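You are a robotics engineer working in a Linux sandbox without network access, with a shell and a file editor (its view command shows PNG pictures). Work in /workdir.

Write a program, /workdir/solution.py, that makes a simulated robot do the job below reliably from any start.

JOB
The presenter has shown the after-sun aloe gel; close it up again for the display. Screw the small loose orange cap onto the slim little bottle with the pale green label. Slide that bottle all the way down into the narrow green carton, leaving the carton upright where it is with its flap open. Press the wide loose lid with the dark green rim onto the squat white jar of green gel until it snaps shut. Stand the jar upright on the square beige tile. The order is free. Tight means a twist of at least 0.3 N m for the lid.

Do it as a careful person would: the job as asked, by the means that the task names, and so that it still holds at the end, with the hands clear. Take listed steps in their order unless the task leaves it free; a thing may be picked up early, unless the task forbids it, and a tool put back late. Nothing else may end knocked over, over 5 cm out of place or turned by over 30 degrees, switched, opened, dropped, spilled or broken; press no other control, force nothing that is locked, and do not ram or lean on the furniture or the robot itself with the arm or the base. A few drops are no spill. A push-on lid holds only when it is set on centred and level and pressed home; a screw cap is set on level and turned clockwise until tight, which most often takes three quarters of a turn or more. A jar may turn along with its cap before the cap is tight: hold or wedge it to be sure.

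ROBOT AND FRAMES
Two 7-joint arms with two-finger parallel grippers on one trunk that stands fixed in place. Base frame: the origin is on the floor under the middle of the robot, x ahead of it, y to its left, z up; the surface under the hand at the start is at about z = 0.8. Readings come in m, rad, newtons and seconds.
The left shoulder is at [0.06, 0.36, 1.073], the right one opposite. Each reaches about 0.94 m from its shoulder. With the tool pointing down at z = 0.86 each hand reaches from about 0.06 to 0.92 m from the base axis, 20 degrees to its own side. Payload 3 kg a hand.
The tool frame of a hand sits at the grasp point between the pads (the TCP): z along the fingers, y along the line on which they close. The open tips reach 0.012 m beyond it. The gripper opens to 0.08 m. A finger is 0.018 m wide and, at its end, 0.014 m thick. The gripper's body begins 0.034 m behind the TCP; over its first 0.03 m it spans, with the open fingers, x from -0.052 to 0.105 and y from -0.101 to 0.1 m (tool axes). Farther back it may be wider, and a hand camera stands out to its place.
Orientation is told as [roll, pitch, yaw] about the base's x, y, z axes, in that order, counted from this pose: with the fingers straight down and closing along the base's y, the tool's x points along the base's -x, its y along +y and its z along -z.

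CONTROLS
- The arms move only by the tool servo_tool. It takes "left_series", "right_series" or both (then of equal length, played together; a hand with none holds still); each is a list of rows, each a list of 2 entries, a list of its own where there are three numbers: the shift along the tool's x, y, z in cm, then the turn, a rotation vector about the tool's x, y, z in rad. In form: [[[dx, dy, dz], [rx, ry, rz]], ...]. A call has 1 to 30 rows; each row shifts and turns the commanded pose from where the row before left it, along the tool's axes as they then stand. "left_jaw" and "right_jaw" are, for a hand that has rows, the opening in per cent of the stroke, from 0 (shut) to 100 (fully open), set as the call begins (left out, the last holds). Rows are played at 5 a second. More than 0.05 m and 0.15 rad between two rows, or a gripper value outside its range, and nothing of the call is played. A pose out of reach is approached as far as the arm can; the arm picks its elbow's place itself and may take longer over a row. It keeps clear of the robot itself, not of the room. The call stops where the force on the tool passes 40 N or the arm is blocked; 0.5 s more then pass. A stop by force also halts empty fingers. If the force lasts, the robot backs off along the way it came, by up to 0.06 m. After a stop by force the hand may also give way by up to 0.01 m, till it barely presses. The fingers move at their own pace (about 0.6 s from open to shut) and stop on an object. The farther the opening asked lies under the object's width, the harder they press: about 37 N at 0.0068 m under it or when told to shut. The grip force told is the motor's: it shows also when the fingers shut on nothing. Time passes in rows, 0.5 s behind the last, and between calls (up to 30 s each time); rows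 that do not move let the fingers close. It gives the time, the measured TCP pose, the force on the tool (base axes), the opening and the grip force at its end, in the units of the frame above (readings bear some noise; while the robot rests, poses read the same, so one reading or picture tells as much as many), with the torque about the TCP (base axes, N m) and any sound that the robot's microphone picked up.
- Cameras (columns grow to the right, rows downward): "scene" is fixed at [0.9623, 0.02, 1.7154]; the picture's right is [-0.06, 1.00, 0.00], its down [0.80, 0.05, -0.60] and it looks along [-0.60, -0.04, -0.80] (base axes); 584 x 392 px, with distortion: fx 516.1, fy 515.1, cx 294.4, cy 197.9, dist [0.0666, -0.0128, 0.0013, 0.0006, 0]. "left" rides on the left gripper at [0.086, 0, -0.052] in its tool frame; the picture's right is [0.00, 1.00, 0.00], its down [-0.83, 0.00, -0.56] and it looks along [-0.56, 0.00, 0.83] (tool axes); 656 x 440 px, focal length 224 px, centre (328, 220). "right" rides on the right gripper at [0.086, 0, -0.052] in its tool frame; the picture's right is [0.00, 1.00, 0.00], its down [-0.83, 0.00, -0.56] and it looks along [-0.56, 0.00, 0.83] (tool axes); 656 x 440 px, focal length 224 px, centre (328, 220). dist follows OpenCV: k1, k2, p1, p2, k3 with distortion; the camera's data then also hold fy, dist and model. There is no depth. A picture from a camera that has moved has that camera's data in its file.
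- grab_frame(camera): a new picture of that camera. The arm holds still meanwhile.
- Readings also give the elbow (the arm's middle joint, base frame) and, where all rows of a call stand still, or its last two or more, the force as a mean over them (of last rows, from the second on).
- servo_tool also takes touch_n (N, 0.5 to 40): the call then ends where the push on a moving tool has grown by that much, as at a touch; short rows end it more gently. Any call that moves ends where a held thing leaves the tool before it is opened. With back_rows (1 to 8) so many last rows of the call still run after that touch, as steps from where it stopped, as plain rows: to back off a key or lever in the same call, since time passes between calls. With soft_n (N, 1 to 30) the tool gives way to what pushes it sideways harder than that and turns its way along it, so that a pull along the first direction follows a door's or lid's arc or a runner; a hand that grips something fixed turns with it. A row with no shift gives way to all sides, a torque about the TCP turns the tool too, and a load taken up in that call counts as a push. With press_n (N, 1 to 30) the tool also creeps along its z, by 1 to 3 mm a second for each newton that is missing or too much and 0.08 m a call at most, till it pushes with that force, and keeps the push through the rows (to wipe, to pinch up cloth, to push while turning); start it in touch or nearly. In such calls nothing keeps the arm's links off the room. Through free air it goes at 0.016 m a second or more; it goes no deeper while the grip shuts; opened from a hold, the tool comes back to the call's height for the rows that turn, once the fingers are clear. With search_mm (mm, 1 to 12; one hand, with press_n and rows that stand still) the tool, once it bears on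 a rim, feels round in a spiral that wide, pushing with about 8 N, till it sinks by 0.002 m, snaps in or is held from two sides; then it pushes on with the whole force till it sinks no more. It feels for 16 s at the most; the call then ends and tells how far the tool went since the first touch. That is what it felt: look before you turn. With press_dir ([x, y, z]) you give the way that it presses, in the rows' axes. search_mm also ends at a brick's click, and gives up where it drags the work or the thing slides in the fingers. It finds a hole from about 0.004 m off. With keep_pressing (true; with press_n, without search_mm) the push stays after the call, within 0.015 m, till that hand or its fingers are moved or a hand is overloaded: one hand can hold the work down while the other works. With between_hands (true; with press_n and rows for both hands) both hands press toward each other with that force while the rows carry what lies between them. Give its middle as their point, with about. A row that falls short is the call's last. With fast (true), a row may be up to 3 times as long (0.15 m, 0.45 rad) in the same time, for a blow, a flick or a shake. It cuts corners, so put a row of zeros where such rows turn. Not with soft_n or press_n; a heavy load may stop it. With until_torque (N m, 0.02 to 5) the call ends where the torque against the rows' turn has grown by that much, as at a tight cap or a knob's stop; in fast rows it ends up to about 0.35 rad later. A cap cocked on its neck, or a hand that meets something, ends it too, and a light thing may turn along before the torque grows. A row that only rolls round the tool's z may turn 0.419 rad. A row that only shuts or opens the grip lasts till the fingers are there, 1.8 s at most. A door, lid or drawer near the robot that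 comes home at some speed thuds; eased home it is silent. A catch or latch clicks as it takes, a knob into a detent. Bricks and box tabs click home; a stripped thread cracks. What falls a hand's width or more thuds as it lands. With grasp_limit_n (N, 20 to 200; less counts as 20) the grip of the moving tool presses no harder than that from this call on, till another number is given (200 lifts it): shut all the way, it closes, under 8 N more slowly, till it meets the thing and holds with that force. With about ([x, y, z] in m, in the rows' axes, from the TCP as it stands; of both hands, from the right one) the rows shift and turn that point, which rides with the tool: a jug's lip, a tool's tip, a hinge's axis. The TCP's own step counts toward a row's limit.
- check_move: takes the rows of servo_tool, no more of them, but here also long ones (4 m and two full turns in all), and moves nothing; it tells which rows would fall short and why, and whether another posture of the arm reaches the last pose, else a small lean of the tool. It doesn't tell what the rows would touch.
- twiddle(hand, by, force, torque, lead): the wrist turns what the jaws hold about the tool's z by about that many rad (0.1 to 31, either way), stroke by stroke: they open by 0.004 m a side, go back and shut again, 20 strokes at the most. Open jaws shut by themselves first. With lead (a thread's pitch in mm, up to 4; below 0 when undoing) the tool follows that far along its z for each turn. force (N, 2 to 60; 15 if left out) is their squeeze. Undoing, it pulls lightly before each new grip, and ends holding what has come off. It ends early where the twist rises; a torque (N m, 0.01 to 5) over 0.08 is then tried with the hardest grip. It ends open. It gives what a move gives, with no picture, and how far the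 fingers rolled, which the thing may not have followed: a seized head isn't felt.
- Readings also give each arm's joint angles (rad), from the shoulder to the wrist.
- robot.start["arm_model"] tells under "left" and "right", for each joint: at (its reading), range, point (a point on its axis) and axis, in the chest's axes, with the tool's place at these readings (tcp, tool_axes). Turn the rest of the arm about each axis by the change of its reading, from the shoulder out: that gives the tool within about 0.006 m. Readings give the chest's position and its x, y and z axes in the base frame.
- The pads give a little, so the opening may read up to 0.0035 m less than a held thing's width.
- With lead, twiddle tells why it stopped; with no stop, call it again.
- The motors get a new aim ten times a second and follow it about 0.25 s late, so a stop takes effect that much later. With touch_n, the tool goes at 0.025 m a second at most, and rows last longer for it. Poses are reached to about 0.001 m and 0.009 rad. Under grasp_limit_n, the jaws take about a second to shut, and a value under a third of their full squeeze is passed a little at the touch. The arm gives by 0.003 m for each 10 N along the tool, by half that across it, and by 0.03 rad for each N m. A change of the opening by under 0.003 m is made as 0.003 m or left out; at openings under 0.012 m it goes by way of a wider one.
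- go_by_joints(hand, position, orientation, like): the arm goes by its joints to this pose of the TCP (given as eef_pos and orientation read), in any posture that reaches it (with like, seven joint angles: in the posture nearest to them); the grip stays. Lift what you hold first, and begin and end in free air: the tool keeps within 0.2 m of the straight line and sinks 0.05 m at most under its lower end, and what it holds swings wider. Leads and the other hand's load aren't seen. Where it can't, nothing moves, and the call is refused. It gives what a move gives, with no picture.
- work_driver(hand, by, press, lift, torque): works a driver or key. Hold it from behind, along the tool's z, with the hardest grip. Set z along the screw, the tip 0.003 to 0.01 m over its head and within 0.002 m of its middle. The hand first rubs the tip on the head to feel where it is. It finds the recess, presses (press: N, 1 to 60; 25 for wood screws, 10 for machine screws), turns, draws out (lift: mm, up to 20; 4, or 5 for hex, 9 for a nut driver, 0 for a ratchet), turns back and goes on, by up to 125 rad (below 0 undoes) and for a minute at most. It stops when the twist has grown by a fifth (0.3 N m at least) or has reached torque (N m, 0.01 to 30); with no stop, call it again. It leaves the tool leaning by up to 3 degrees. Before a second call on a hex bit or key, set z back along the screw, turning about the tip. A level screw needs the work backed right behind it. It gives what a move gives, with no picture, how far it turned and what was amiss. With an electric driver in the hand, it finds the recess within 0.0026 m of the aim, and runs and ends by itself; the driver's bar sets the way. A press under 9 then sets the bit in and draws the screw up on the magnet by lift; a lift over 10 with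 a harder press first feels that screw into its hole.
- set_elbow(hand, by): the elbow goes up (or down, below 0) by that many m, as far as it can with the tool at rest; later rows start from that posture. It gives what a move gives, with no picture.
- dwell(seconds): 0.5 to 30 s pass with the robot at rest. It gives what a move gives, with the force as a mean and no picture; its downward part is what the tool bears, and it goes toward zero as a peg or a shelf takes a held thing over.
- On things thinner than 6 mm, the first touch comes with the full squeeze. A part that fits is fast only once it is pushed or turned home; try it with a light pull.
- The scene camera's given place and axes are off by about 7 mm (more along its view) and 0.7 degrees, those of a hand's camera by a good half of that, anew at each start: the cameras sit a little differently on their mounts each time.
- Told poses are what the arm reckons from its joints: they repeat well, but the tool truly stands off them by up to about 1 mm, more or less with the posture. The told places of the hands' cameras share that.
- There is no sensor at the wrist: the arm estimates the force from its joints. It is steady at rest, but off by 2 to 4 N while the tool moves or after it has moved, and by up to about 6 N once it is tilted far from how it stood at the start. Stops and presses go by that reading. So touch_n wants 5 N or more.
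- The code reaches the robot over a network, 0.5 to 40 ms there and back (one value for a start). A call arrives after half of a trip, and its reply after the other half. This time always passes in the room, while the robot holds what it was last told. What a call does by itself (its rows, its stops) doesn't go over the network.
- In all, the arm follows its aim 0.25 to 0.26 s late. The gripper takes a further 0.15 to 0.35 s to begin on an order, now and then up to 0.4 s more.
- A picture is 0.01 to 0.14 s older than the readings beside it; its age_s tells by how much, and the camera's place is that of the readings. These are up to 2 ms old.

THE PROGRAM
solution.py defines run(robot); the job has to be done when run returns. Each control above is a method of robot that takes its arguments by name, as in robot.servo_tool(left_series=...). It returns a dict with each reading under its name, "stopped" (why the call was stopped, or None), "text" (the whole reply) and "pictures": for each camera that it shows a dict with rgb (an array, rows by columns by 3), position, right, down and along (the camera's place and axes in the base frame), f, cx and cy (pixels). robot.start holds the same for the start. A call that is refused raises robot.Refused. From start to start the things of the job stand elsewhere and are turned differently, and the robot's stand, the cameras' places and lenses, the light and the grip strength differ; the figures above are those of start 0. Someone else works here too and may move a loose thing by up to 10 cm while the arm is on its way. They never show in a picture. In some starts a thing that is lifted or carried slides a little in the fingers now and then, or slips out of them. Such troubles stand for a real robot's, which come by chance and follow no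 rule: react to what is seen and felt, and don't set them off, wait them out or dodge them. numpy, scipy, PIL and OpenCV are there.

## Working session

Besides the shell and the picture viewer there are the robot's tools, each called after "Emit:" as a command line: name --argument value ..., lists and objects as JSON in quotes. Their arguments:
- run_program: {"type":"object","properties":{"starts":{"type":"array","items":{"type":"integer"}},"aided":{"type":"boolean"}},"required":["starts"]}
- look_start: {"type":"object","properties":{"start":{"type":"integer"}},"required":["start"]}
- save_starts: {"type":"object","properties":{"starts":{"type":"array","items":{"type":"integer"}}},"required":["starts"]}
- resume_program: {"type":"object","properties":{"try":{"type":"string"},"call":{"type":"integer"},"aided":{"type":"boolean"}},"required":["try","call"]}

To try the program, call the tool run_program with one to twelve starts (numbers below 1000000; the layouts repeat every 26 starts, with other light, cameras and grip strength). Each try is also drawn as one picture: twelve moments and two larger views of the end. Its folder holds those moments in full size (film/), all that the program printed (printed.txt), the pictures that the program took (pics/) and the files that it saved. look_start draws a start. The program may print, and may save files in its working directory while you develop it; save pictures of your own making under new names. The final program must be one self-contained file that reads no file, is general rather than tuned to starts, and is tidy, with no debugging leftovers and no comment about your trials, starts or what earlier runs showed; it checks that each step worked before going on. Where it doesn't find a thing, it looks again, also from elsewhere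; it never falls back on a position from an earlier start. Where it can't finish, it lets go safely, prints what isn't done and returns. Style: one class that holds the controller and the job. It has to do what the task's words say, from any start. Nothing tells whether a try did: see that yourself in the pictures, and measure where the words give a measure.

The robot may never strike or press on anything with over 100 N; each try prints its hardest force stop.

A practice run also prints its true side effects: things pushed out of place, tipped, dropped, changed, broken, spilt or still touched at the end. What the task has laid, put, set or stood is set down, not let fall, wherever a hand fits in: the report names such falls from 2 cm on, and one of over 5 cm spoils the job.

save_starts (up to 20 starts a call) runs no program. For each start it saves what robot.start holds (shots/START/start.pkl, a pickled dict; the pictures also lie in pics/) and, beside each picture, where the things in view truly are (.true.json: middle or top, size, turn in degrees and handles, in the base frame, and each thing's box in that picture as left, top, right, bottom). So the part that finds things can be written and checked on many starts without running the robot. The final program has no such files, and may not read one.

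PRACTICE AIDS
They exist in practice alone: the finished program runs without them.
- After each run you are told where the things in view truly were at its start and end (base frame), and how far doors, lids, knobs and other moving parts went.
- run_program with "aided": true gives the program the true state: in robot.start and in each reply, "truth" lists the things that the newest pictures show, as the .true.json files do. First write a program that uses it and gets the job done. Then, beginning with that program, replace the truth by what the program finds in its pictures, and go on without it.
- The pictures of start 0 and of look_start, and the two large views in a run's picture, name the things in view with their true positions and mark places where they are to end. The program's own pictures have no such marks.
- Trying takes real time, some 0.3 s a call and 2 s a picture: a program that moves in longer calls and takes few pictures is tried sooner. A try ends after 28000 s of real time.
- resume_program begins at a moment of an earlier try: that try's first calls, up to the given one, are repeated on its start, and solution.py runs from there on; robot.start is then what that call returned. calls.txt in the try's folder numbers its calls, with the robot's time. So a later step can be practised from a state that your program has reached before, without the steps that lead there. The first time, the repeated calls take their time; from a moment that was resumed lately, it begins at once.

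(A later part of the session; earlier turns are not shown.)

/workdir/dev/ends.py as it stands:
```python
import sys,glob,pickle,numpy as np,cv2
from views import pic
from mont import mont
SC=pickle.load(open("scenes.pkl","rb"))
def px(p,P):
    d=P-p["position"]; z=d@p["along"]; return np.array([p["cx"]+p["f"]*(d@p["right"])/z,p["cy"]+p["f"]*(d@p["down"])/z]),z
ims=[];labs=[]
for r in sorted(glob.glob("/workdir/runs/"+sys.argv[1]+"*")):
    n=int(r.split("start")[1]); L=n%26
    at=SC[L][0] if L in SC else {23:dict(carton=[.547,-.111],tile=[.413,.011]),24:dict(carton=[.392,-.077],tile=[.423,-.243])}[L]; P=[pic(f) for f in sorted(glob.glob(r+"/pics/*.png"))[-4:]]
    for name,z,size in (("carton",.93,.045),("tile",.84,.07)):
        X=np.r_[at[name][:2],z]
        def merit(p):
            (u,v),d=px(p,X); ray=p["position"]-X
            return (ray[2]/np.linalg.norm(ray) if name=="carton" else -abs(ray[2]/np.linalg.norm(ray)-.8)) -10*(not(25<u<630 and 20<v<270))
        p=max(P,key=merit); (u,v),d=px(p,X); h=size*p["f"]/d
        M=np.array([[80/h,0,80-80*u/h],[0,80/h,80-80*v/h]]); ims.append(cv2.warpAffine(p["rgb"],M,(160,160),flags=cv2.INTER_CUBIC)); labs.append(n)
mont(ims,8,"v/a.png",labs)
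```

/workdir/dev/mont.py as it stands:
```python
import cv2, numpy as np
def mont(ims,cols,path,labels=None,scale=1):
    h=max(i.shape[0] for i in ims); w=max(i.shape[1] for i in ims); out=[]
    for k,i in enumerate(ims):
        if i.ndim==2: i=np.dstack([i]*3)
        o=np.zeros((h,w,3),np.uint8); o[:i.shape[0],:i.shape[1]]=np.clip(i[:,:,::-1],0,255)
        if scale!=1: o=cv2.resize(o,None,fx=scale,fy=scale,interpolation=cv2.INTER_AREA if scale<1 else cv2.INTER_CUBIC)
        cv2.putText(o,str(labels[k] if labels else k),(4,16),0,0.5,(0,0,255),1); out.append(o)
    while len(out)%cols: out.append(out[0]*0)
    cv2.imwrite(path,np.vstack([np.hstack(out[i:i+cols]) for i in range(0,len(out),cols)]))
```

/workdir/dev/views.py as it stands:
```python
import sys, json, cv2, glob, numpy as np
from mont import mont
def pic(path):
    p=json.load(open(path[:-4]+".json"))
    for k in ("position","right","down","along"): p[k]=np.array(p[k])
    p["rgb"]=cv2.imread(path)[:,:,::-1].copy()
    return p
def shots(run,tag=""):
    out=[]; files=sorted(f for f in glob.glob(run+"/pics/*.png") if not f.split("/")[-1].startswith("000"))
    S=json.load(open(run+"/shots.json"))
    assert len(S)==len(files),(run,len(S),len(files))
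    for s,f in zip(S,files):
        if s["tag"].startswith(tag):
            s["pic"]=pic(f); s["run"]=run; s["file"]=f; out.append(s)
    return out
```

Emit:
run_program --starts '[3064,3065,3066,3067,3068,3069,3070,3071,3072,3073,3074,3075]'

```text
start 3064: the program ran to its end; ended at 221 s after 142 calls; force stops 0; side effects: none; picture: runs/043_start3064/film.png
truly, at the start (base frame, m): aloe gel bottle middle [0.526, 0.077, 0.861], turned -53.0 degrees; gel carton top [0.433, 0.073, 0.802], turned -166.0 degrees; aloe gel jar middle [0.543, 0.182, 0.825], turned 93.0 degrees; swatch tile middle [0.522, -0.346, 0.806], turned -21.0 degrees; gel carton lid middle [0.443, 0.034, 0.94], turned to 170.0 degrees (shut 0.0, open 170.0); gel carton tuck flap middle [0.447, 0.017, 0.95], turned to 19.5 degrees (shut 0.0, open 80.0); gel carton middle [0.433, 0.073, 0.868], turned -166.0 degrees; lid middle [0.48, 0.28, 0.808], turned -90.0 degrees; blue shuttlecock middle [0.755, -0.218, 0.821], turned 25.0 degrees; pink shuttlecock middle [0.768, -0.116, 0.821], turned -41.0 degrees; lid middle [0.65, -0.04, 0.805], turned -90.0 degrees; diving mask middle [0.817, -0.386, 0.85], turned -90.0 degrees; snorkel middle [0.836, -0.396, 0.824], turned -90.0 degrees; water mist bottle trigger middle [0.58, -0.619, 0.98], turned to -0.0 degrees (shut 0.0, open 20.0); face mask sachet middle [0.82, 0.202, 0.802]; face mask sachet middle [0.812, 0.085, 0.804]
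truly, at the end (base frame, m): aloe gel bottle middle [0.433, 0.072, 0.863], turned 135.0 degrees; gel carton top [0.434, 0.074, 0.802], turned -166.0 degrees; aloe gel jar middle [0.523, -0.349, 0.837], turned 26.0 degrees; swatch tile middle [0.522, -0.346, 0.806], turned -21.0 degrees; water mist bottle trigger middle [0.58, -0.619, 0.98], turned to -0.0 degrees (shut 0.0, open 20.0); makeup brush middle [0.42, -0.58, 0.816], turned -70.0 degrees; water mist bottle middle [0.58, -0.65, 0.912], turned -90.0 degrees; lid middle [0.523, -0.349, 0.86], turned -107.0 degrees
truly, parts that move: gel carton lid turns from 0 (shut) to 170 (open) degrees: 170 at the start, 170 to 170 on the way, 170 at the end; gel carton tuck flap turns from 0 (shut) to 80 (open) degrees: 19.5 at the start, 19.5 to 19.7 on the way, 19.7 at the end; water mist bottle trigger turns from 0 (shut) to 20 (open) degrees: -0 at the start, -0 to -0 on the way, -0 at the end; body mask box lid turns from 0 (shut) to 170 (open) degrees: -0 at the start, -0 to -0 on the way, -0 at the end; face mask box lid turns from 0 (shut) to 170 (open) degrees: -0 at the start, -0 to -0 on the way, -0 at the end

start 3065: the program ran to its end; ended at 187 s after 120 calls; force stops 0; side effects: none; picture: runs/043_start3065/film.png
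truly, at the start (base frame, m): aloe gel bottle middle [0.587, 0.379, 0.861], turned 61.0 degrees; gel carton top [0.547, -0.111, 0.802], turned -85.0 degrees; aloe gel jar middle [0.5, 0.322, 0.825], turned -79.0 degrees; swatch tile middle [0.413, 0.011, 0.806], turned -66.0 degrees; gel carton tuck flap middle [0.604, -0.105, 0.95], turned to 19.5 degrees (shut 0.0, open 80.0); gel carton lid middle [0.587, -0.107, 0.94], turned to 170.0 degrees (shut 0.0, open 170.0); gel carton middle [0.547, -0.111, 0.868], turned -85.0 degrees; lid middle [0.6, 0.01, 0.805], turned -90.0 degrees; pink shuttlecock middle [0.718, -0.066, 0.821], turned -41.0 degrees; face mask sachet middle [0.762, 0.135, 0.804]; face mask sachet middle [0.798, 0.06, 0.807]; lid middle [0.43, 0.33, 0.808], turned -90.0 degrees; face mask sachet middle [0.8, 0.06, 0.802]; blue shuttlecock middle [0.705, -0.168, 0.821], turned 25.0 degrees; face mask sachet middle [0.77, 0.252, 0.802]; face mask sachet middle [0.835, 0.222, 0.814]
truly, at the end (base frame, m): gel carton top [0.547, -0.111, 0.802], turned -84.0 degrees; aloe gel jar middle [0.408, 0.01, 0.837], turned -108.0 degrees; swatch tile middle [0.413, 0.011, 0.806], turned -66.0 degrees; water mist bottle trigger middle [0.53, -0.569, 0.98], turned to -0.0 degrees (shut 0.0, open 20.0); water mist bottle middle [0.53, -0.6, 0.912], turned -90.0 degrees; makeup brush middle [0.37, -0.53, 0.816], turned -70.0 degrees
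truly, parts that move: gel carton tuck flap turns from 0 (shut) to 80 (open) degrees: 19.5 at the start, 19.5 to 19.5 on the way, 19.5 at the end; gel carton lid turns from 0 (shut) to 170 (open) degrees: 170 at the start, 170 to 170 on the way, 170 at the end; water mist bottle trigger turns from 0 (shut) to 20 (open) degrees: -0 at the start, -0 to -0 on the way, -0 at the end; body mask box lid turns from 0 (shut) to 170 (open) degrees: -0 at the start, -0 to -0 on the way, -0 at the end; face mask box lid turns from 0 (shut) to 170 (open) degrees: -0 at the start, -0 to -0 on the way, -0 at the end

start 3066: the program ran to its end; ended at 657 s after 361 calls; force stops 0; side effects: none; picture: runs/043_start3066/film.png
truly, at the start (base frame, m): aloe gel bottle middle [0.532, 0.089, 0.861], turned 80.0 degrees; gel carton top [0.392, -0.077, 0.802], turned -150.0 degrees; aloe gel jar middle [0.41, 0.115, 0.825], turned -121.0 degrees; swatch tile middle [0.423, -0.243, 0.806], turned 41.0 degrees; gel carton tuck flap middle [0.421, -0.127, 0.95], turned to 19.5 degrees (shut 0.0, open 80.0); blue shuttlecock middle [0.705, -0.218, 0.821], turned 25.0 degrees; gel carton lid middle [0.412, -0.112, 0.94], turned to 170.0 degrees (shut 0.0, open 170.0); pink shuttlecock middle [0.718, -0.116, 0.821], turned -41.0 degrees; lid middle [0.6, -0.04, 0.805], turned -90.0 degrees; diving mask middle [0.767, -0.386, 0.85], turned -90.0 degrees; face mask box lid middle [0.954, -0.055, 1.005], turned to -0.0 degrees (shut 0.0, open 170.0); gel carton middle [0.392, -0.077, 0.868], turned -150.0 degrees; snorkel middle [0.786, -0.396, 0.824], turned -90.0 degrees; face mask sachet middle [0.798, 0.01, 0.807]; face mask sachet middle [0.8, 0.01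, 0.802]; lid middle [0.43, 0.28, 0.808], turned -90.0 degrees
truly, at the end (base frame, m): aloe gel bottle middle [0.391, -0.078, 0.863], turned 164.0 degrees; gel carton top [0.391, -0.078, 0.802], turned -150.0 degrees; aloe gel jar middle [0.423, -0.244, 0.837], turned -168.0 degrees; swatch tile middle [0.423, -0.243, 0.806], turned 41.0 degrees; water mist bottle trigger middle [0.53, -0.619, 0.98], turned to -0.0 degrees (shut 0.0, open 20.0); water mist bottle middle [0.53, -0.65, 0.912], turned -90.0 degrees; makeup brush middle [0.37, -0.58, 0.816], turned -70.0 degrees
truly, parts that move: gel carton tuck flap turns from 0 (shut) to 80 (open) degrees: 19.5 at the start, 19.5 to 19.8 on the way, 19.8 at the end; gel carton lid turns from 0 (shut) to 170 (open) degrees: 170 at the start, 170 to 170 on the way, 170 at the end; face mask box lid turns from 0 (shut) to 170 (open) degrees: -0 at the start, -0 to -0 on the way, -0 at the end; water mist bottle trigger turns from 0 (shut) to 20 (open) degrees: -0 at the start, -0 to -0 on the way, -0 at the end; body mask box lid turns from 0 (shut) to 170 (open) degrees: -0 at the start, -0 to -0 on the way, -0 at the end
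Setback: the capped bottle slipped out of the left hand
Setback: the capped bottle slipped out of the left hand
Setback: the capped bottle slipped out of the left hand
Setback: the capped bottle does not sit well in the fingers

start 3067: the program ran to its end; ended at 209 s after 136 calls; force stops 0; side effects: none; picture: runs/043_start3067/film.png
truly, at the start (base frame, m): aloe gel bottle middle [0.34, 0.153, 0.861], turned 55.0 degrees; gel carton top [0.389, 0.089, 0.802], turned 119.0 degrees; aloe gel jar middle [0.451, -0.002, 0.825], turned -89.0 degrees; swatch tile middle [0.453, -0.274, 0.806], turned -49.0 degrees; gel carton lid middle [0.354, 0.07, 0.94], turned to 170.0 degrees (shut 0.0, open 170.0); gel carton tuck flap middle [0.338, 0.061, 0.95], turned to 19.5 degrees (shut 0.0, open 80.0); gel carton middle [0.389, 0.089, 0.868], turned 119.0 degrees; lid middle [0.38, 0.28, 0.808], turned -90.0 degrees; lid middle [0.55, -0.04, 0.805], turned -90.0 degrees; face mask sachet middle [0.72, 0.202, 0.802]; pink shuttlecock middle [0.668, -0.116, 0.821], turned -41.0 degrees; blue shuttlecock middle [0.655, -0.218, 0.821], turned 25.0 degrees; face mask sachet middle [0.712, 0.085, 0.804]; blue badminton racket middle [0.761, 0.334, 0.814], turned 110.0 degrees; face mask sachet middle [0.785, 0.172, 0.814]; face mask box lid middle [0.904, -0.055, 1.005], turned to -0.0 degrees (shut 0.0, open 170.0)
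truly, at the end (base frame, m): aloe gel bottle middle [0.389, 0.089, 0.863], turned -51.0 degrees; gel carton top [0.389, 0.089, 0.802], turned 118.0 degrees; aloe gel jar middle [0.451, -0.277, 0.837], turned 160.0 degrees; swatch tile middle [0.453, -0.274, 0.806], turned -49.0 degrees; water mist bottle trigger middle [0.48, -0.619, 0.98], turned to -0.0 degrees (shut 0.0, open 20.0); water mist bottle middle [0.48, -0.65, 0.912], turned -90.0 degrees; makeup brush middle [0.32, -0.58, 0.816], turned -70.0 degrees
truly, parts that move: gel carton lid turns from 0 (shut) to 170 (open) degrees: 170 at the start, 170 to 170 on the way, 170 at the end; gel carton tuck flap turns from 0 (shut) to 80 (open) degrees: 19.5 at the start, 19.5 to 19.7 on the way, 19.7 at the end; face mask box lid turns from 0 (shut) to 170 (open) degrees: -0 at the start, -0 to -0 on the way, -0 at the end; water mist bottle trigger turns from 0 (shut) to 20 (open) degrees: -0 at the start, -0 to -0 on the way, -0 at the end; body mask box lid turns from 0 (shut) to 170 (open) degrees: -0 at the start, -0 to -0 on the way, -0 at the end

start 3068: the program ran to its end; ended at 214 s after 136 calls; force stops 0; side effects: none; picture: runs/043_start3068/film.png
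truly, at the start (base frame, m): aloe gel bottle middle [0.443, 0.331, 0.861], turned -92.0 degrees; gel carton top [0.515, -0.185, 0.802], turned -111.0 degrees; aloe gel jar middle [0.54, 0.054, 0.825], turned -62.0 degrees; swatch tile middle [0.542, -0.335, 0.806], turned 140.0 degrees; gel carton tuck flap middle [0.569, -0.206, 0.95], turned to 19.5 degrees (shut 0.0, open 80.0); gel carton lid middle [0.552, -0.2, 0.94], turned to 170.0 degrees (shut 0.0, open 170.0); pink shuttlecock middle [0.718, -0.116, 0.821], turned -41.0 degrees; gel carton middle [0.515, -0.185, 0.868], turned -111.0 degrees; blue shuttlecock middle [0.705, -0.218, 0.821], turned 25.0 degrees; lid middle [0.6, -0.04, 0.805], turned -90.0 degrees; face mask box lid middle [0.954, -0.055, 1.005], turned to -0.0 degrees (shut 0.0, open 170.0); lid middle [0.43, 0.28, 0.808], turned -90.0 degrees; face mask sachet middle [0.798, 0.01, 0.807]; face mask sachet middle [0.8, 0.01, 0.802]; face mask box middle [0.954, -0.055, 0.902], turned -89.0 degrees; face mask sachet middle [0.762, 0.085, 0.804]
truly, at the end (base frame, m): gel carton top [0.515, -0.185, 0.802], turned -111.0 degrees; aloe gel jar middle [0.544, -0.335, 0.837], turned -130.0 degrees; swatch tile middle [0.542, -0.335, 0.806], turned 140.0 degrees; water mist bottle trigger middle [0.53, -0.619, 0.98], turned to -0.0 degrees (shut 0.0, open 20.0); water mist bottle middle [0.53, -0.65, 0.912], turned -90.0 degrees; makeup brush middle [0.37, -0.58, 0.816], turned -70.0 degrees
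truly, parts that move: gel carton tuck flap turns from 0 (shut) to 80 (open) degrees: 19.5 at the start, 19.5 to 19.5 on the way, 19.5 at the end; gel carton lid turns from 0 (shut) to 170 (open) degrees: 170 at the start, 170 to 170 on the way, 170 at the end; face mask box lid turns from 0 (shut) to 170 (open) degrees: -0 at the start, -0 to -0 on the way, -0 at the end; water mist bottle trigger turns from 0 (shut) to 20 (open) degrees: -0 at the start, -0 to -0 on the way, -0 at the end

start 3069: the program ran to its end; ended at 216 s after 136 calls; force stops 0; side effects: none; picture: runs/043_start3069/film.png
truly, at the start (base frame, m): aloe gel bottle middle [0.438, 0.263, 0.861], turned 27.0 degrees; gel carton top [0.527, 0.11, 0.802], turned -2.0 degrees; aloe gel jar middle [0.568, 0.254, 0.825], turned 178.0 degrees; swatch tile middle [0.452, -0.205, 0.806], turned -12.0 degrees; gel carton lid middle [0.529, 0.15, 0.94], turned to 170.0 degrees (shut 0.0, open 170.0); lid middle [0.48, 0.33, 0.808], turned -90.0 degrees; gel carton tuck flap middle [0.529, 0.168, 0.95], turned to 19.5 degrees (shut 0.0, open 80.0); gel carton middle [0.527, 0.11, 0.868], turned -2.0 degrees; lid middle [0.65, 0.01, 0.805], turned -90.0 degrees; pink shuttlecock middle [0.768, -0.066, 0.821], turned -41.0 degrees; blue shuttlecock middle [0.755, -0.168, 0.821], turned 25.0 degrees; face mask box lid middle [1.004, -0.005, 1.005], turned to -0.0 degrees (shut 0.0, open 170.0); face mask sachet middle [0.848, 0.06, 0.807]; face mask sachet middle [0.85, 0.06, 0.802]; face mask sachet middle [0.812, 0.135, 0.804]
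truly, at the end (base frame, m): aloe gel bottle middle [0.526, 0.11, 0.863], turned -122.0 degrees; gel carton top [0.527, 0.11, 0.802], turned -1.0 degrees; aloe gel jar middle [0.453, -0.206, 0.837], turned -165.0 degrees; swatch tile middle [0.452, -0.205, 0.806], turned -12.0 degrees; water mist bottle trigger middle [0.58, -0.569, 0.98], turned to -0.0 degrees (shut 0.0, open 20.0); makeup brush middle [0.42, -0.53, 0.816], turned -70.0 degrees; water mist bottle middle [0.58, -0.6, 0.912], turned -90.0 degrees
truly, parts that move: gel carton lid turns from 0 (shut) to 170 (open) degrees: 170 at the start, 170 to 170 on the way, 170 at the end; gel carton tuck flap turns from 0 (shut) to 80 (open) degrees: 19.5 at the start, 19.5 to 19.7 on the way, 19.7 at the end; face mask box lid turns from 0 (shut) to 170 (open) degrees: -0 at the start, -0 to -0 on the way, -0 at the end; water mist bottle trigger turns from 0 (shut) to 20 (open) degrees: -0 at the start, -0 to -0 on the way, -0 at the end

start 3070: the program ran to its end; ended at 255 s after 164 calls; force stops 0; side effects: none; picture: runs/043_start3070/film.png
truly, at the start (base frame, m): aloe gel bottle middle [0.348, -0.008, 0.861], turned -176.0 degrees; gel carton top [0.395, 0.246, 0.802], turned -26.0 degrees; aloe gel jar middle [0.526, 0.191, 0.825], turned 179.0 degrees; swatch tile middle [0.4, -0.232, 0.806], turned 174.0 degrees; gel carton tuck flap middle [0.42, 0.298, 0.95], turned to 19.5 degrees (shut 0.0, open 80.0); gel carton lid middle [0.413, 0.282, 0.94], turned to 170.0 degrees (shut 0.0, open 170.0); blue shuttlecock middle [0.705, -0.168, 0.821], turned 25.0 degrees; gel carton middle [0.395, 0.246, 0.868], turned -26.0 degrees; pink shuttlecock middle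 [0.718, -0.066, 0.821], turned -41.0 degrees; lid middle [0.43, 0.33, 0.808], turned -90.0 degrees; diving mask middle [0.767, -0.336, 0.85], turned -90.0 degrees; lid middle [0.6, 0.01, 0.805], turned -90.0 degrees; blue badminton racket middle [0.811, 0.384, 0.814], turned 110.0 degrees; face mask sachet middle [0.77, 0.252, 0.802]; face mask box lid middle [0.954, -0.005, 1.005], turned to -0.0 degrees (shut 0.0, open 170.0); snorkel middle [0.786, -0.346, 0.824], turned -90.0 degrees
truly, at the end (base frame, m): gel carton top [0.395, 0.245, 0.802], turned -26.0 degrees; aloe gel jar middle [0.401, -0.233, 0.837], turned 58.0 degrees; swatch tile middle [0.4, -0.232, 0.806], turned 174.0 degrees; water mist bottle trigger middle [0.53, -0.569, 0.98], turned to -0.0 degrees (shut 0.0, open 20.0); gel carton tuck flap middle [0.42, 0.297, 0.95], turned to 19.6 degrees (shut 0.0, open 80.0); water mist bottle middle [0.53, -0.6, 0.912], turned -90.0 degrees; gel carton lid middle [0.413, 0.282, 0.94], turned to 170.0 degrees (shut 0.0, open 170.0); makeup brush middle [0.37, -0.53, 0.816], turned -70.0 degrees; lid middle [0.397, 0.245, 0.919], turned 82.0 degrees
truly, parts that move: gel carton tuck flap turns from 0 (shut) to 80 (open) degrees: 19.5 at the start, 19.5 to 19.6 on the way, 19.6 at the end; gel carton lid turns from 0 (shut) to 170 (open) degrees: 170 at the start, 170 to 170 on the way, 170 at the end; face mask box lid turns from 0 (shut) to 170 (open) degrees: -0 at the start, -0 to -0 on the way, -0 at the end; body mask box lid turns from 0 (shut) to 170 (open) degrees: -0 at the start, -0 to -0 on the way, -0 at the end; water mist bottle trigger turns from 0 (shut) to 20 (open) degrees: -0 at the start, -0 to -0 on the way, -0 at the end

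start 3071: the program ran to its end; ended at 194 s after 120 calls; force stops 0; side effects: none; picture: runs/043_start3071/film.png
truly, at the start (base frame, m): aloe gel bottle middle [0.499, 0.115, 0.861], turned -162.0 degrees; gel carton top [0.34, -0.241, 0.802], turned 134.0 degrees; aloe gel jar middle [0.432, 0.134, 0.825], turned 93.0 degrees; swatch tile middle [0.466, -0.046, 0.806], turned -178.0 degrees; gel carton lid middle [0.311, -0.269, 0.94], turned to 170.0 degrees (shut 0.0, open 170.0); gel carton tuck flap middle [0.299, -0.281, 0.95], turned to 19.5 degrees (shut 0.0, open 80.0); gel carton middle [0.34, -0.241, 0.868], turned 134.0 degrees; lid middle [0.6, -0.04, 0.805], turned -90.0 degrees; blue shuttlecock middle [0.705, -0.218, 0.821], turned 25.0 degrees; pink shuttlecock middle [0.718, -0.116, 0.821], turned -41.0 degrees; lid middle [0.43, 0.28, 0.808], turned -90.0 degrees; blue badminton racket middle [0.811, 0.334, 0.814], turned 110.0 degrees; diving mask middle [0.767, -0.385, 0.85], turned -90.0 degrees; face mask sachet middle [0.77, 0.202, 0.802]; face mask sachet middle [0.798, 0.01, 0.807]; face mask sachet middle [0.8, 0.01, 0.802]
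truly, at the end (base frame, m): gel carton top [0.34, -0.241, 0.802], turned 134.0 degrees; aloe gel jar middle [0.467, -0.046, 0.837], turned 77.0 degrees; swatch tile middle [0.466, -0.046, 0.806], turned -178.0 degrees; water mist bottle trigger middle [0.53, -0.619, 0.98], turned to -0.0 degrees (shut 0.0, open 20.0); gel carton tuck flap middle [0.299, -0.281, 0.95], turned to 19.5 degrees (shut 0.0, open 80.0); water mist bottle middle [0.53, -0.65, 0.912], turned -90.0 degrees; gel carton lid middle [0.311, -0.269, 0.94], turned to 170.0 degrees (shut 0.0, open 170.0); makeup brush middle [0.37, -0.58, 0.816], turned -70.0 degrees; lid middle [0.342, -0.241, 0.919], turned -73.0 degrees
truly, parts that move: gel carton lid turns from 0 (shut) to 170 (open) degrees: 170 at the start, 170 to 170 on the way, 170 at the end; gel carton tuck flap turns from 0 (shut) to 80 (open) degrees: 19.5 at the start, 19.5 to 19.5 on the way, 19.5 at the end; water mist bottle trigger turns from 0 (shut) to 20 (open) degrees: -0 at the start, -0 to -0 on the way, -0 at the end; body mask box lid turns from 0 (shut) to 170 (open) degrees: -0 at the start, -0 to -0 on the way, -0 at the end; face mask box lid turns from 0 (shut) to 170 (open) degrees: -0 at the start, -0 to -0 on the way, -0 at the end

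start 3072: the program ran to its end; ended at 227 s after 138 calls; force stops 0; side effects: none; picture: runs/043_start3072/film.png
truly, at the start (base frame, m): aloe gel bottle middle [0.512, 0.186, 0.861], turned 9.0 degrees; gel carton top [0.583, -0.171, 0.802], turned 152.0 degrees; aloe gel jar middle [0.646, -0.004, 0.825], turned -166.0 degrees; swatch tile middle [0.589, -0.365, 0.806], turned 58.0 degrees; gel carton tuck flap middle [0.556, -0.222, 0.95], turned to 19.5 degrees (shut 0.0, open 80.0); gel carton lid middle [0.564, -0.207, 0.94], turned to 170.0 degrees (shut 0.0, open 170.0); lid middle [0.63, 0.18, 0.808], turned -90.0 degrees; gel carton middle [0.583, -0.171, 0.868], turned 152.0 degrees; lid middle [0.8, -0.14, 0.805], turned -90.0 degrees
truly, at the end (base frame, m): gel carton top [0.583, -0.171, 0.802], turned 152.0 degrees; aloe gel jar middle [0.59, -0.366, 0.837], turned 172.0 degrees; swatch tile middle [0.589, -0.365, 0.806], turned 58.0 degrees
truly, parts that move: gel carton tuck flap turns from 0 (shut) to 80 (open) degrees: 19.5 at the start, 19.5 to 19.5 on the way, 19.5 at the end; gel carton lid turns from 0 (shut) to 170 (open) degrees: 170 at the start, 170 to 170 on the way, 170 at the end; water mist bottle trigger turns from 0 (shut) to 20 (open) degrees: -0 at the start, -0 to -0 on the way, -0 at the end

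start 3073: the program ran to its end; ended at 204 s after 126 calls; force stops 0; side effects: none; picture: runs/043_start3073/film.png
truly, at the start (base frame, m): aloe gel bottle middle [0.518, 0.049, 0.861], turned 116.0 degrees; gel carton top [0.379, -0.056, 0.802], turned -178.0 degrees; aloe gel jar middle [0.626, 0.346, 0.825], turned -117.0 degrees; swatch tile middle [0.445, -0.227, 0.806], turned 40.0 degrees; gel carton tuck flap middle [0.381, -0.114, 0.95], turned to 19.5 degrees (shut 0.0, open 80.0); gel carton lid middle [0.38, -0.096, 0.94], turned to 170.0 degrees (shut 0.0, open 170.0); lid middle [0.48, 0.28, 0.808], turned -90.0 degrees; gel carton middle [0.379, -0.056, 0.868], turned -178.0 degrees; lid middle [0.65, -0.04, 0.805], turned -90.0 degrees; blue shuttlecock middle [0.755, -0.218, 0.821], turned 25.0 degrees; pink shuttlecock middle [0.768, -0.116, 0.821], turned -41.0 degrees; blue badminton racket middle [0.861, 0.334, 0.814], turned 110.0 degrees; face mask sachet middle [0.82, 0.202, 0.802]; diving mask middle [0.817, -0.386, 0.85], turned -90.0 degrees
truly, at the end (base frame, m): aloe gel bottle middle [0.378, -0.055, 0.863], turned -80.0 degrees; gel carton top [0.379, -0.056, 0.802], turned -178.0 degrees; aloe gel jar middle [0.445, -0.229, 0.837], turned -151.0 degrees; swatch tile middle [0.445, -0.227, 0.806], turned 40.0 degrees; water mist bottle trigger middle [0.58, -0.619, 0.98], turned to -0.0 degrees (shut 0.0, open 20.0); makeup brush middle [0.42, -0.58, 0.816], turned -70.0 degrees; water mist bottle middle [0.58, -0.65, 0.912], turned -90.0 degrees
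truly, parts that move: gel carton tuck flap turns from 0 (shut) to 80 (open) degrees: 19.5 at the start, 19.5 to 19.5 on the way, 19.5 at the end; gel carton lid turns from 0 (shut) to 170 (open) degrees: 170 at the start, 170 to 170 on the way, 170 at the end; water mist bottle trigger turns from 0 (shut) to 20 (open) degrees: -0 at the start, -0 to -0 on the way, -0 at the end; face mask box lid turns from 0 (shut) to 170 (open) degrees: -0 at the start, -0 to -0 on the way, -0 at the end

start 3074: the program ran to its end; ended at 298 s after 180 calls; force stops 0; side effects: none; picture: runs/043_start3074/film.png
truly, at the start (base frame, m): aloe gel bottle middle [0.558, 0.324, 0.861], turned -131.0 degrees; gel carton top [0.464, 0.083, 0.802], turned -39.0 degrees; aloe gel jar middle [0.437, -0.029, 0.825], turned -38.0 degrees; swatch tile middle [0.479, -0.346, 0.806], turned -173.0 degrees; gel carton tuck flap middle [0.5, 0.128, 0.95], turned to 19.5 degrees (shut 0.0, open 80.0); gel carton lid middle [0.489, 0.114, 0.94], turned to 170.0 degrees (shut 0.0, open 170.0); lid middle [0.43, 0.28, 0.808], turned -90.0 degrees; gel carton middle [0.464, 0.083, 0.868], turned -39.0 degrees; blue shuttlecock middle [0.705, -0.218, 0.821], turned 25.0 degrees; pink shuttlecock middle [0.718, -0.116, 0.821], turned -41.0 degrees; diving mask middle [0.767, -0.386, 0.85], turned -90.0 degrees; face mask box lid middle [0.954, -0.055, 1.005], turned to -0.0 degrees (shut 0.0, open 170.0); lid middle [0.6, -0.04, 0.805], turned -90.0 degrees; snorkel middle [0.786, -0.396, 0.824], turned -90.0 degrees; face mask sachet middle [0.77, 0.202, 0.802]; face mask box middle [0.954, -0.055, 0.902], turned -89.0 degrees
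truly, at the end (base frame, m): aloe gel bottle middle [0.464, 0.083, 0.863], turned -58.0 degrees; gel carton top [0.464, 0.083, 0.802], turned -39.0 degrees; aloe gel jar middle [0.479, -0.343, 0.837], turned -167.0 degrees; swatch tile middle [0.479, -0.346, 0.806], turned -173.0 degrees; water mist bottle trigger middle [0.53, -0.619, 0.98], turned to -0.0 degrees (shut 0.0, open 20.0); water mist bottle middle [0.53, -0.65, 0.912], turned -90.0 degrees; makeup brush middle [0.37, -0.58, 0.816], turned -70.0 degrees; lid middle [0.479, -0.343, 0.86], turned -119.0 degrees
truly, parts that move: gel carton tuck flap turns from 0 (shut) to 80 (open) degrees: 19.5 at the start, 19.5 to 19.5 on the way, 19.5 at the end; gel carton lid turns from 0 (shut) to 170 (open) degrees: 170 at the start, 170 to 170 on the way, 170 at the end; face mask box lid turns from 0 (shut) to 170 (open) degrees: -0 at the start, -0 to -0 on the way, -0 at the end; water mist bottle trigger turns from 0 (shut) to 20 (open) degrees: -0 at the start, -0 to -0 on the way, -0 at the end; body mask box lid turns from 0 (shut) to 170 (open) degrees: -0 at the start, -0 to -0 on the way, -0 at the end
Setback: the cap does not get tight

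start 3075: the program ran to its end; ended at 257 s after 162 calls; force stops 0; side effects: none; picture: runs/043_start3075/film.png
truly, at the start (base frame, m): aloe gel bottle middle [0.427, 0.18, 0.861], turned -95.0 degrees; gel carton top [0.375, 0.066, 0.802], turned -22.0 degrees; aloe gel jar middle [0.497, -0.015, 0.825], turned 115.0 degrees; swatch tile middle [0.451, -0.254, 0.806], turned 50.0 degrees; gel carton tuck flap middle [0.397, 0.119, 0.95], turned to 19.5 degrees (shut 0.0, open 80.0); gel carton lid middle [0.39, 0.103, 0.94], turned to 170.0 degrees (shut 0.0, open 170.0); blue shuttlecock middle [0.705, -0.218, 0.821], turned 25.0 degrees; diving mask middle [0.767, -0.386, 0.85], turned -90.0 degrees; pink shuttlecock middle [0.718, -0.116, 0.821], turned -41.0 degrees; lid middle [0.43, 0.28, 0.808], turned -90.0 degrees; lid middle [0.6, -0.04, 0.805], turned -90.0 degrees; snorkel middle [0.786, -0.396, 0.824], turned -90.0 degrees; gel carton middle [0.375, 0.066, 0.868], turned -22.0 degrees; water mist bottle trigger middle [0.53, -0.619, 0.98], turned to -0.0 degrees (shut 0.0, open 20.0); face mask box lid middle [0.954, -0.055, 1.005], turned to -0.0 degrees (shut 0.0, open 170.0); face mask sachet middle [0.798, 0.01, 0.807]
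truly, at the end (base frame, m): aloe gel bottle middle [0.367, 0.065, 0.863], turned -121.0 degrees; gel carton top [0.37, 0.06, 0.802], turned -29.0 degrees; aloe gel jar middle [0.456, -0.255, 0.837], turned 80.0 degrees; swatch tile middle [0.451, -0.254, 0.806], turned 50.0 degrees; water mist bottle trigger middle [0.53, -0.619, 0.98], turned to -0.0 degrees (shut 0.0, open 20.0); water mist bottle middle [0.53, -0.65, 0.912], turned -90.0 degrees; makeup brush middle [0.37, -0.58, 0.816], turned -70.0 degrees
truly, parts that move: gel carton tuck flap turns from 0 (shut) to 80 (open) degrees: 19.5 at the start, 19.5 to 19.6 on the way, 19.6 at the end; gel carton lid turns from 0 (shut) to 170 (open) degrees: 170 at the start, 170 to 170 on the way, 170 at the end; water mist bottle trigger turns from 0 (shut) to 20 (open) degrees: -0 at the start, -0 to -0 on the way, -0 at the end; face mask box lid turns from 0 (shut) to 170 (open) degrees: -0 at the start, -0 to -0 on the way, -0 at the end
Setback: the bottle slipped out of the left hand
```

```bash
cd /workdir/dev; python ends.py 043; cat > seq.py <<'E'
import sys,glob,os
r=glob.glob("/workdir/runs/"+sys.argv[1]+"*")[0]
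pics=[os.path.basename(f)[:-4] for f in sorted(glob.glob(r+"/pics/*.png")) if "/000" not in f]; k=0; last=0; out=[]
for l in open(r+"/calls.txt"):
    w=l.split()
    if not w or not w[0].isdigit(): continue
    t=float(w[1])
    if w[-1]=="grab_frame": out.append(f"[#{w[0]} t{t:.0f} {pics[k]}]"); k+=1
    else: out.append(f"{t-last:.1f}")
    last=t
print(" ".join(out))
E
mv seq.py sq.py; python sq.py 043_start3066; python sq.py 043_start3074; python sq.py 043_start3075 | cut -c1-900; python t41.py ../runs/043_start3066 ../runs/043_start3074
```

```text
3.7 2.9 1.4 2.9 [#5 t11 006_left] 2.4 [#7 t13 009_left] 3.7 1.5 2.3 [#11 t21 014_right] 3.1 [#13 t24 017_right] 3.0 3.9 3.0 [#17 t34 022_left] 2.2 [#19 t36 025_left] 2.2 1.7 1.1 1.1 0.9 [#25 t43 032_left] 4.3 [#27 t48 035_left] 1.3 1.8 0.7 6.6 2.7 1.5 [#34 t62 043_left] [#35 t62 044_left] 7.3 0.9 [#38 t70 048_left] 1.1 1.5 5.6 1.5 1.5 2.0 1.0 0.9 0.9 0.9 0.9 0.9 1.0 0.9 0.9 0.9 0.7 1.2 1.3 0.9 0.7 1.1 1.5 1.8 5.0 1.9 3.5 1.3 2.9 [#68 t117 085_left] 2.5 [#70 t119 087_left] 3.0 0.7 2.3 [#74 t125 092_right] 1.8 [#76 t127 094_right] 3.1 9.5 4.3 [#80 t144 100_right] 2.1 [#82 t146 102_right] 2.2 1.5 1.6 1.1 1.1 [#88 t154 109_right] 3.3 [#90 t157 112_right] 1.5 1.5 1.1 1.5 1.1 1.3 1.1 1.5 0.9 1.0 0.7 1.2 1.5 0.9 0.7 1.6 1.7 4.4 [#109 t182 133_right] 1.8 4.0 1.2 1.4 0.9 1.0 1.3 2.4 1.5 5.0 0.8 [#121 t204 147_left] 1.8 [#123 t205 149_left] 1.4 1.5 1.2 1.1 0.9 [#129 t211 155_left] [#130 t212 156_left] 3.2 4.3 1.2 1.5 1.1 0.9 1.6 3.3 1.1 2.1 [#141 t232 169_left] 2.1 [#143 t234 171_left] 3.0 0.7 3.0 [#147 t241 176_right] 2.6 [#149 t243 178_right] 3.8 7.9 3.8 [#153 t259 183_left] 2.1 [#155 t261 185_left] 1.5 1.5 1.8 1.2 0.9 [#161 t268 191_left] [#162 t268 192_left] 8.2 2.9 4.2 1.2 1.4 1.1 1.0 1.4 4.5 1.1 2.9 [#174 t298 206_left] 1.9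 [#176 t300 208_left] 3.2 1.4 2.9 1.5 [#181 t309 213_right] 1.8 [#183 t311 216_right] 3.0 1.7 10.5 4.0 [#188 t330 222_left] 1.4 [#190 t332 224_left] 1.3 1.5 1.6 1.2 0.9 [#196 t338 230_left] [#197 t338 231_left] 2.1 3.7 1.3 2.3 [#202 t348 237_left] 1.8 [#204 t349 239_left] 4.0 0.7 2.2 [#208 t356 243_right] 2.5 [#210 t359 245_right] 3.8 10.3 6.2 [#214 t379 250_left] 2.2 [#216 t382 252_left] 2.0 1.6 1.6 1.1 0.4 1.8 5.9 1.3 2.9 [#226 t400 263_left] 2.0 [#228 t402 265_left] 3.8 0.8 2.9 [#232 t410 269_right] 2.5 [#234 t412 271_right] 3.8 9.1 6.0 [#238 t431 276_left] 2.1 [#240 t433 278_left] 1.6 1.6 1.6 1.1 0.9 [#246 t440 284_left] [#247 t440 285_left] 2.3 [#249 t442 287_left] 8.1 2.7 3.9 1.2 1.7 0.9 1.1 1.5 3.3 2.2 1.1 2.9 [#262 t473 301_left] 2.5 [#264 t476 304_left] 3.2 1.4 2.1 [#268 t482 308_right] 1.8 [#270 t484 310_right] 3.2 8.5 3.3 0.7 [#275 t500 315_left] 1.7 [#277 t502 318_left] 1.3 1.5 1.3 1.1 0.9 [#283 t508 324_left] [#284 t508 325_left] 7.3 2.1 4.2 1.3 1.3 1.1 1.0 1.3 4.3 1.8 1.2 2.8 [#297 t538 339_left] 2.6 [#299 t540 341_left] 3.9 0.7 2.8 1.5 [#304 t549 346_right] 2.6 [#306 t552 348_right] 3.7 7.5 4.2 [#310 t567 353_left] 2.0 [#312 t569 355_left] 1.3 1.5 1.6 1.1 0.9 [#318 t576 361_left] [#319 t576 362_left] 2.9 [#321 t579 364_left] 1.8 5.4 1.2 1.3 1.2 1.1 4.9 1.3 2.9 [#331 t600 375_left] 2.0 [#333 t602 377_left] 3.9 1.5 2.1 [#337 t610 381_right] 1.8 [#339 t611 383_right] 3.8 4.4 4.1 1.2 1.6 2.3 4.1 1.1 1.2 3.5 0.7 2.3 [#352 t642 397_left] 1.8 [#354 t643 399_left] 3.1 1.4 2.9 [#358 t651 403_right] 2.6 [#360 t653 405_right] 3.8
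2.8 2.1 0.7 2.1 [#5 t8 006_left] 2.2 [#7 t10 008_left] 3.0 0.7 2.9 [#11 t16 013_right] 2.9 [#13 t19 016_right] 3.8 3.3 2.2 [#17 t29 021_left] 1.9 [#19 t31 023_left] 1.5 1.5 1.6 1.2 0.9 [#25 t37 031_left] 4.6 [#27 t42 033_left] 1.8 1.8 0.7 6.5 2.7 1.5 [#34 t57 042_left] [#35 t57 043_left] 6.9 [#37 t64 046_left] 1.1 1.5 5.6 1.5 1.5 1.3 1.4 0.9 0.9 0.9 0.9 1.1 0.9 0.9 0.9 0.9 0.9 0.9 1.1 0.9 0.9 0.9 0.9 1.7 1.7 5.1 1.7 [#65 t103 080_left] 5.4 4.3 1.2 1.4 1.1 1.0 1.1 2.3 1.1 2.9 [#76 t125 094_left] 2.6 [#78 t127 096_left] 3.8 0.7 2.2 [#82 t134 101_right] 2.6 [#84 t137 103_right] 3.0 13.3 3.6 [#88 t157 109_right] 2.0 [#90 t159 111_right] 1.6 1.6 1.6 1.1 0.9 [#96 t165 118_right] 5.5 [#98 t171 121_right] 1.3 1.6 0.9 0.9 0.7 1.2 1.4 1.1 0.7 1.7 1.7 4.3 [#111 t188 135_right] 1.8 4.0 1.2 1.4 1.1 0.9 1.4 2.9 1.9 3.5 0.7 [#123 t209 149_left] 1.5 [#125 t211 151_left] 1.4 1.5 1.6 1.1 0.9 [#131 t217 158_left] [#132 t217 159_left] 5.2 [#134 t223 161_left] 1.5 0.7 4.9 1.5 1.4 1.7 0.9 0.9 0.9 0.9 0.9 1.0 0.9 0.9 0.9 0.9 0.7 1.3 1.3 1.1 0.8 1.6 1.1 2.5 5.7 2.2 [#161 t262 191_left] 1.7 5.4 1.2 1.4 1.1 1.3 4.0 1.6 2.8 [#171 t282 202_left] 2.7 [#173 t285 204_left] 3.7 0.8 2.8 [#177 t292 209_right] 1.9 [#179 t294 211_right] 3.8
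2.6 2.8 1.5 2.8 [#5 t10 006_left] 3.5 [#7 t13 009_left] 3.7 0.7 2.9 [#11 t20 014_right] 2.2 [#13 t23 016_right] 3.8 4.0 3.7 [#17 t34 022_left] 2.1 [#19 t36 024_left] 1.3 1.5 1.6 1.1 1.2 2.8 1.5 2.8 [#28 t50 035_left] 2.6 [#30 t53 038_left] 3.8 1.5 2.1 [#34 t60 043_right] 1.8 [#36 t62 045_right] 3.0 7.2 4.2 [#40 t76 051_right] 1.8 [#42 t78 054_right] 1.5 1.5 1.6 1.1 0.9 [#48 t85 061_right] 2.0 [#50 t87 063_right] 1.5 1.2 1.2 1.4 0.9 0.9 0.9 0.7 1.2 1.4 0.9 0.7 1.6 1.7 2.7 [#66 t106 082_right] 1.9 4.0 1.2 1.2 1.1 0.9 1.3 3.4 3.3 [#76 t124 095_left] 1.8 1.3 [#79 t127 099_left] 1.4 [#81 t129 101_left] 1.4 1.5 1.8 1.1 0.9 [#87 t135 108_left] 2.4 3.5 1.2 1.4 1.1 0.9 0.8 2.3 [#96 t149 118_left] 1.9 [#98 t151 121_left] 1.5 1.7 1.6 1.1 0.9 [#104 t158 127_left] 2.9 [#106 t160 130_left] 1.5 1.8 0.7 6.5 2.7 1.5 [#113 t175 138_left] [#114 t175 139_left] 7.0 [#116 t182 142_left] 1.6 0.7 4.9 1.7 1.3 1.
043_start3066 [('043_l', 1.01, -123.2), ('044_l', 1.01, -123.2), ('048_l', 1.18, -123.7), ('230_l', 1.04, -126.3), ('231_l', 1.04, -126.2), ('361_l', 1.04, -125.1), ('362_l', 1.04, -125.1), ('364_l', 1.19, -124.3)] ['the capped bottle slipped out of the left hand', 'the capped bottle slipped out of the left hand']
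043_start3074 [('042_l', 1.01, -123.3), ('043_l', 1.01, -123.3), ('046_l', 1.16, -124.1), ('080_l', 1.21, -124.4), ('158_l', 1.04, -124.8), ('159_l', 1.04, -124.8), ('161_l', 1.16, -123.6), ('191_l', 1.19, -123.6)] ['the cap does not get tight', '']
```

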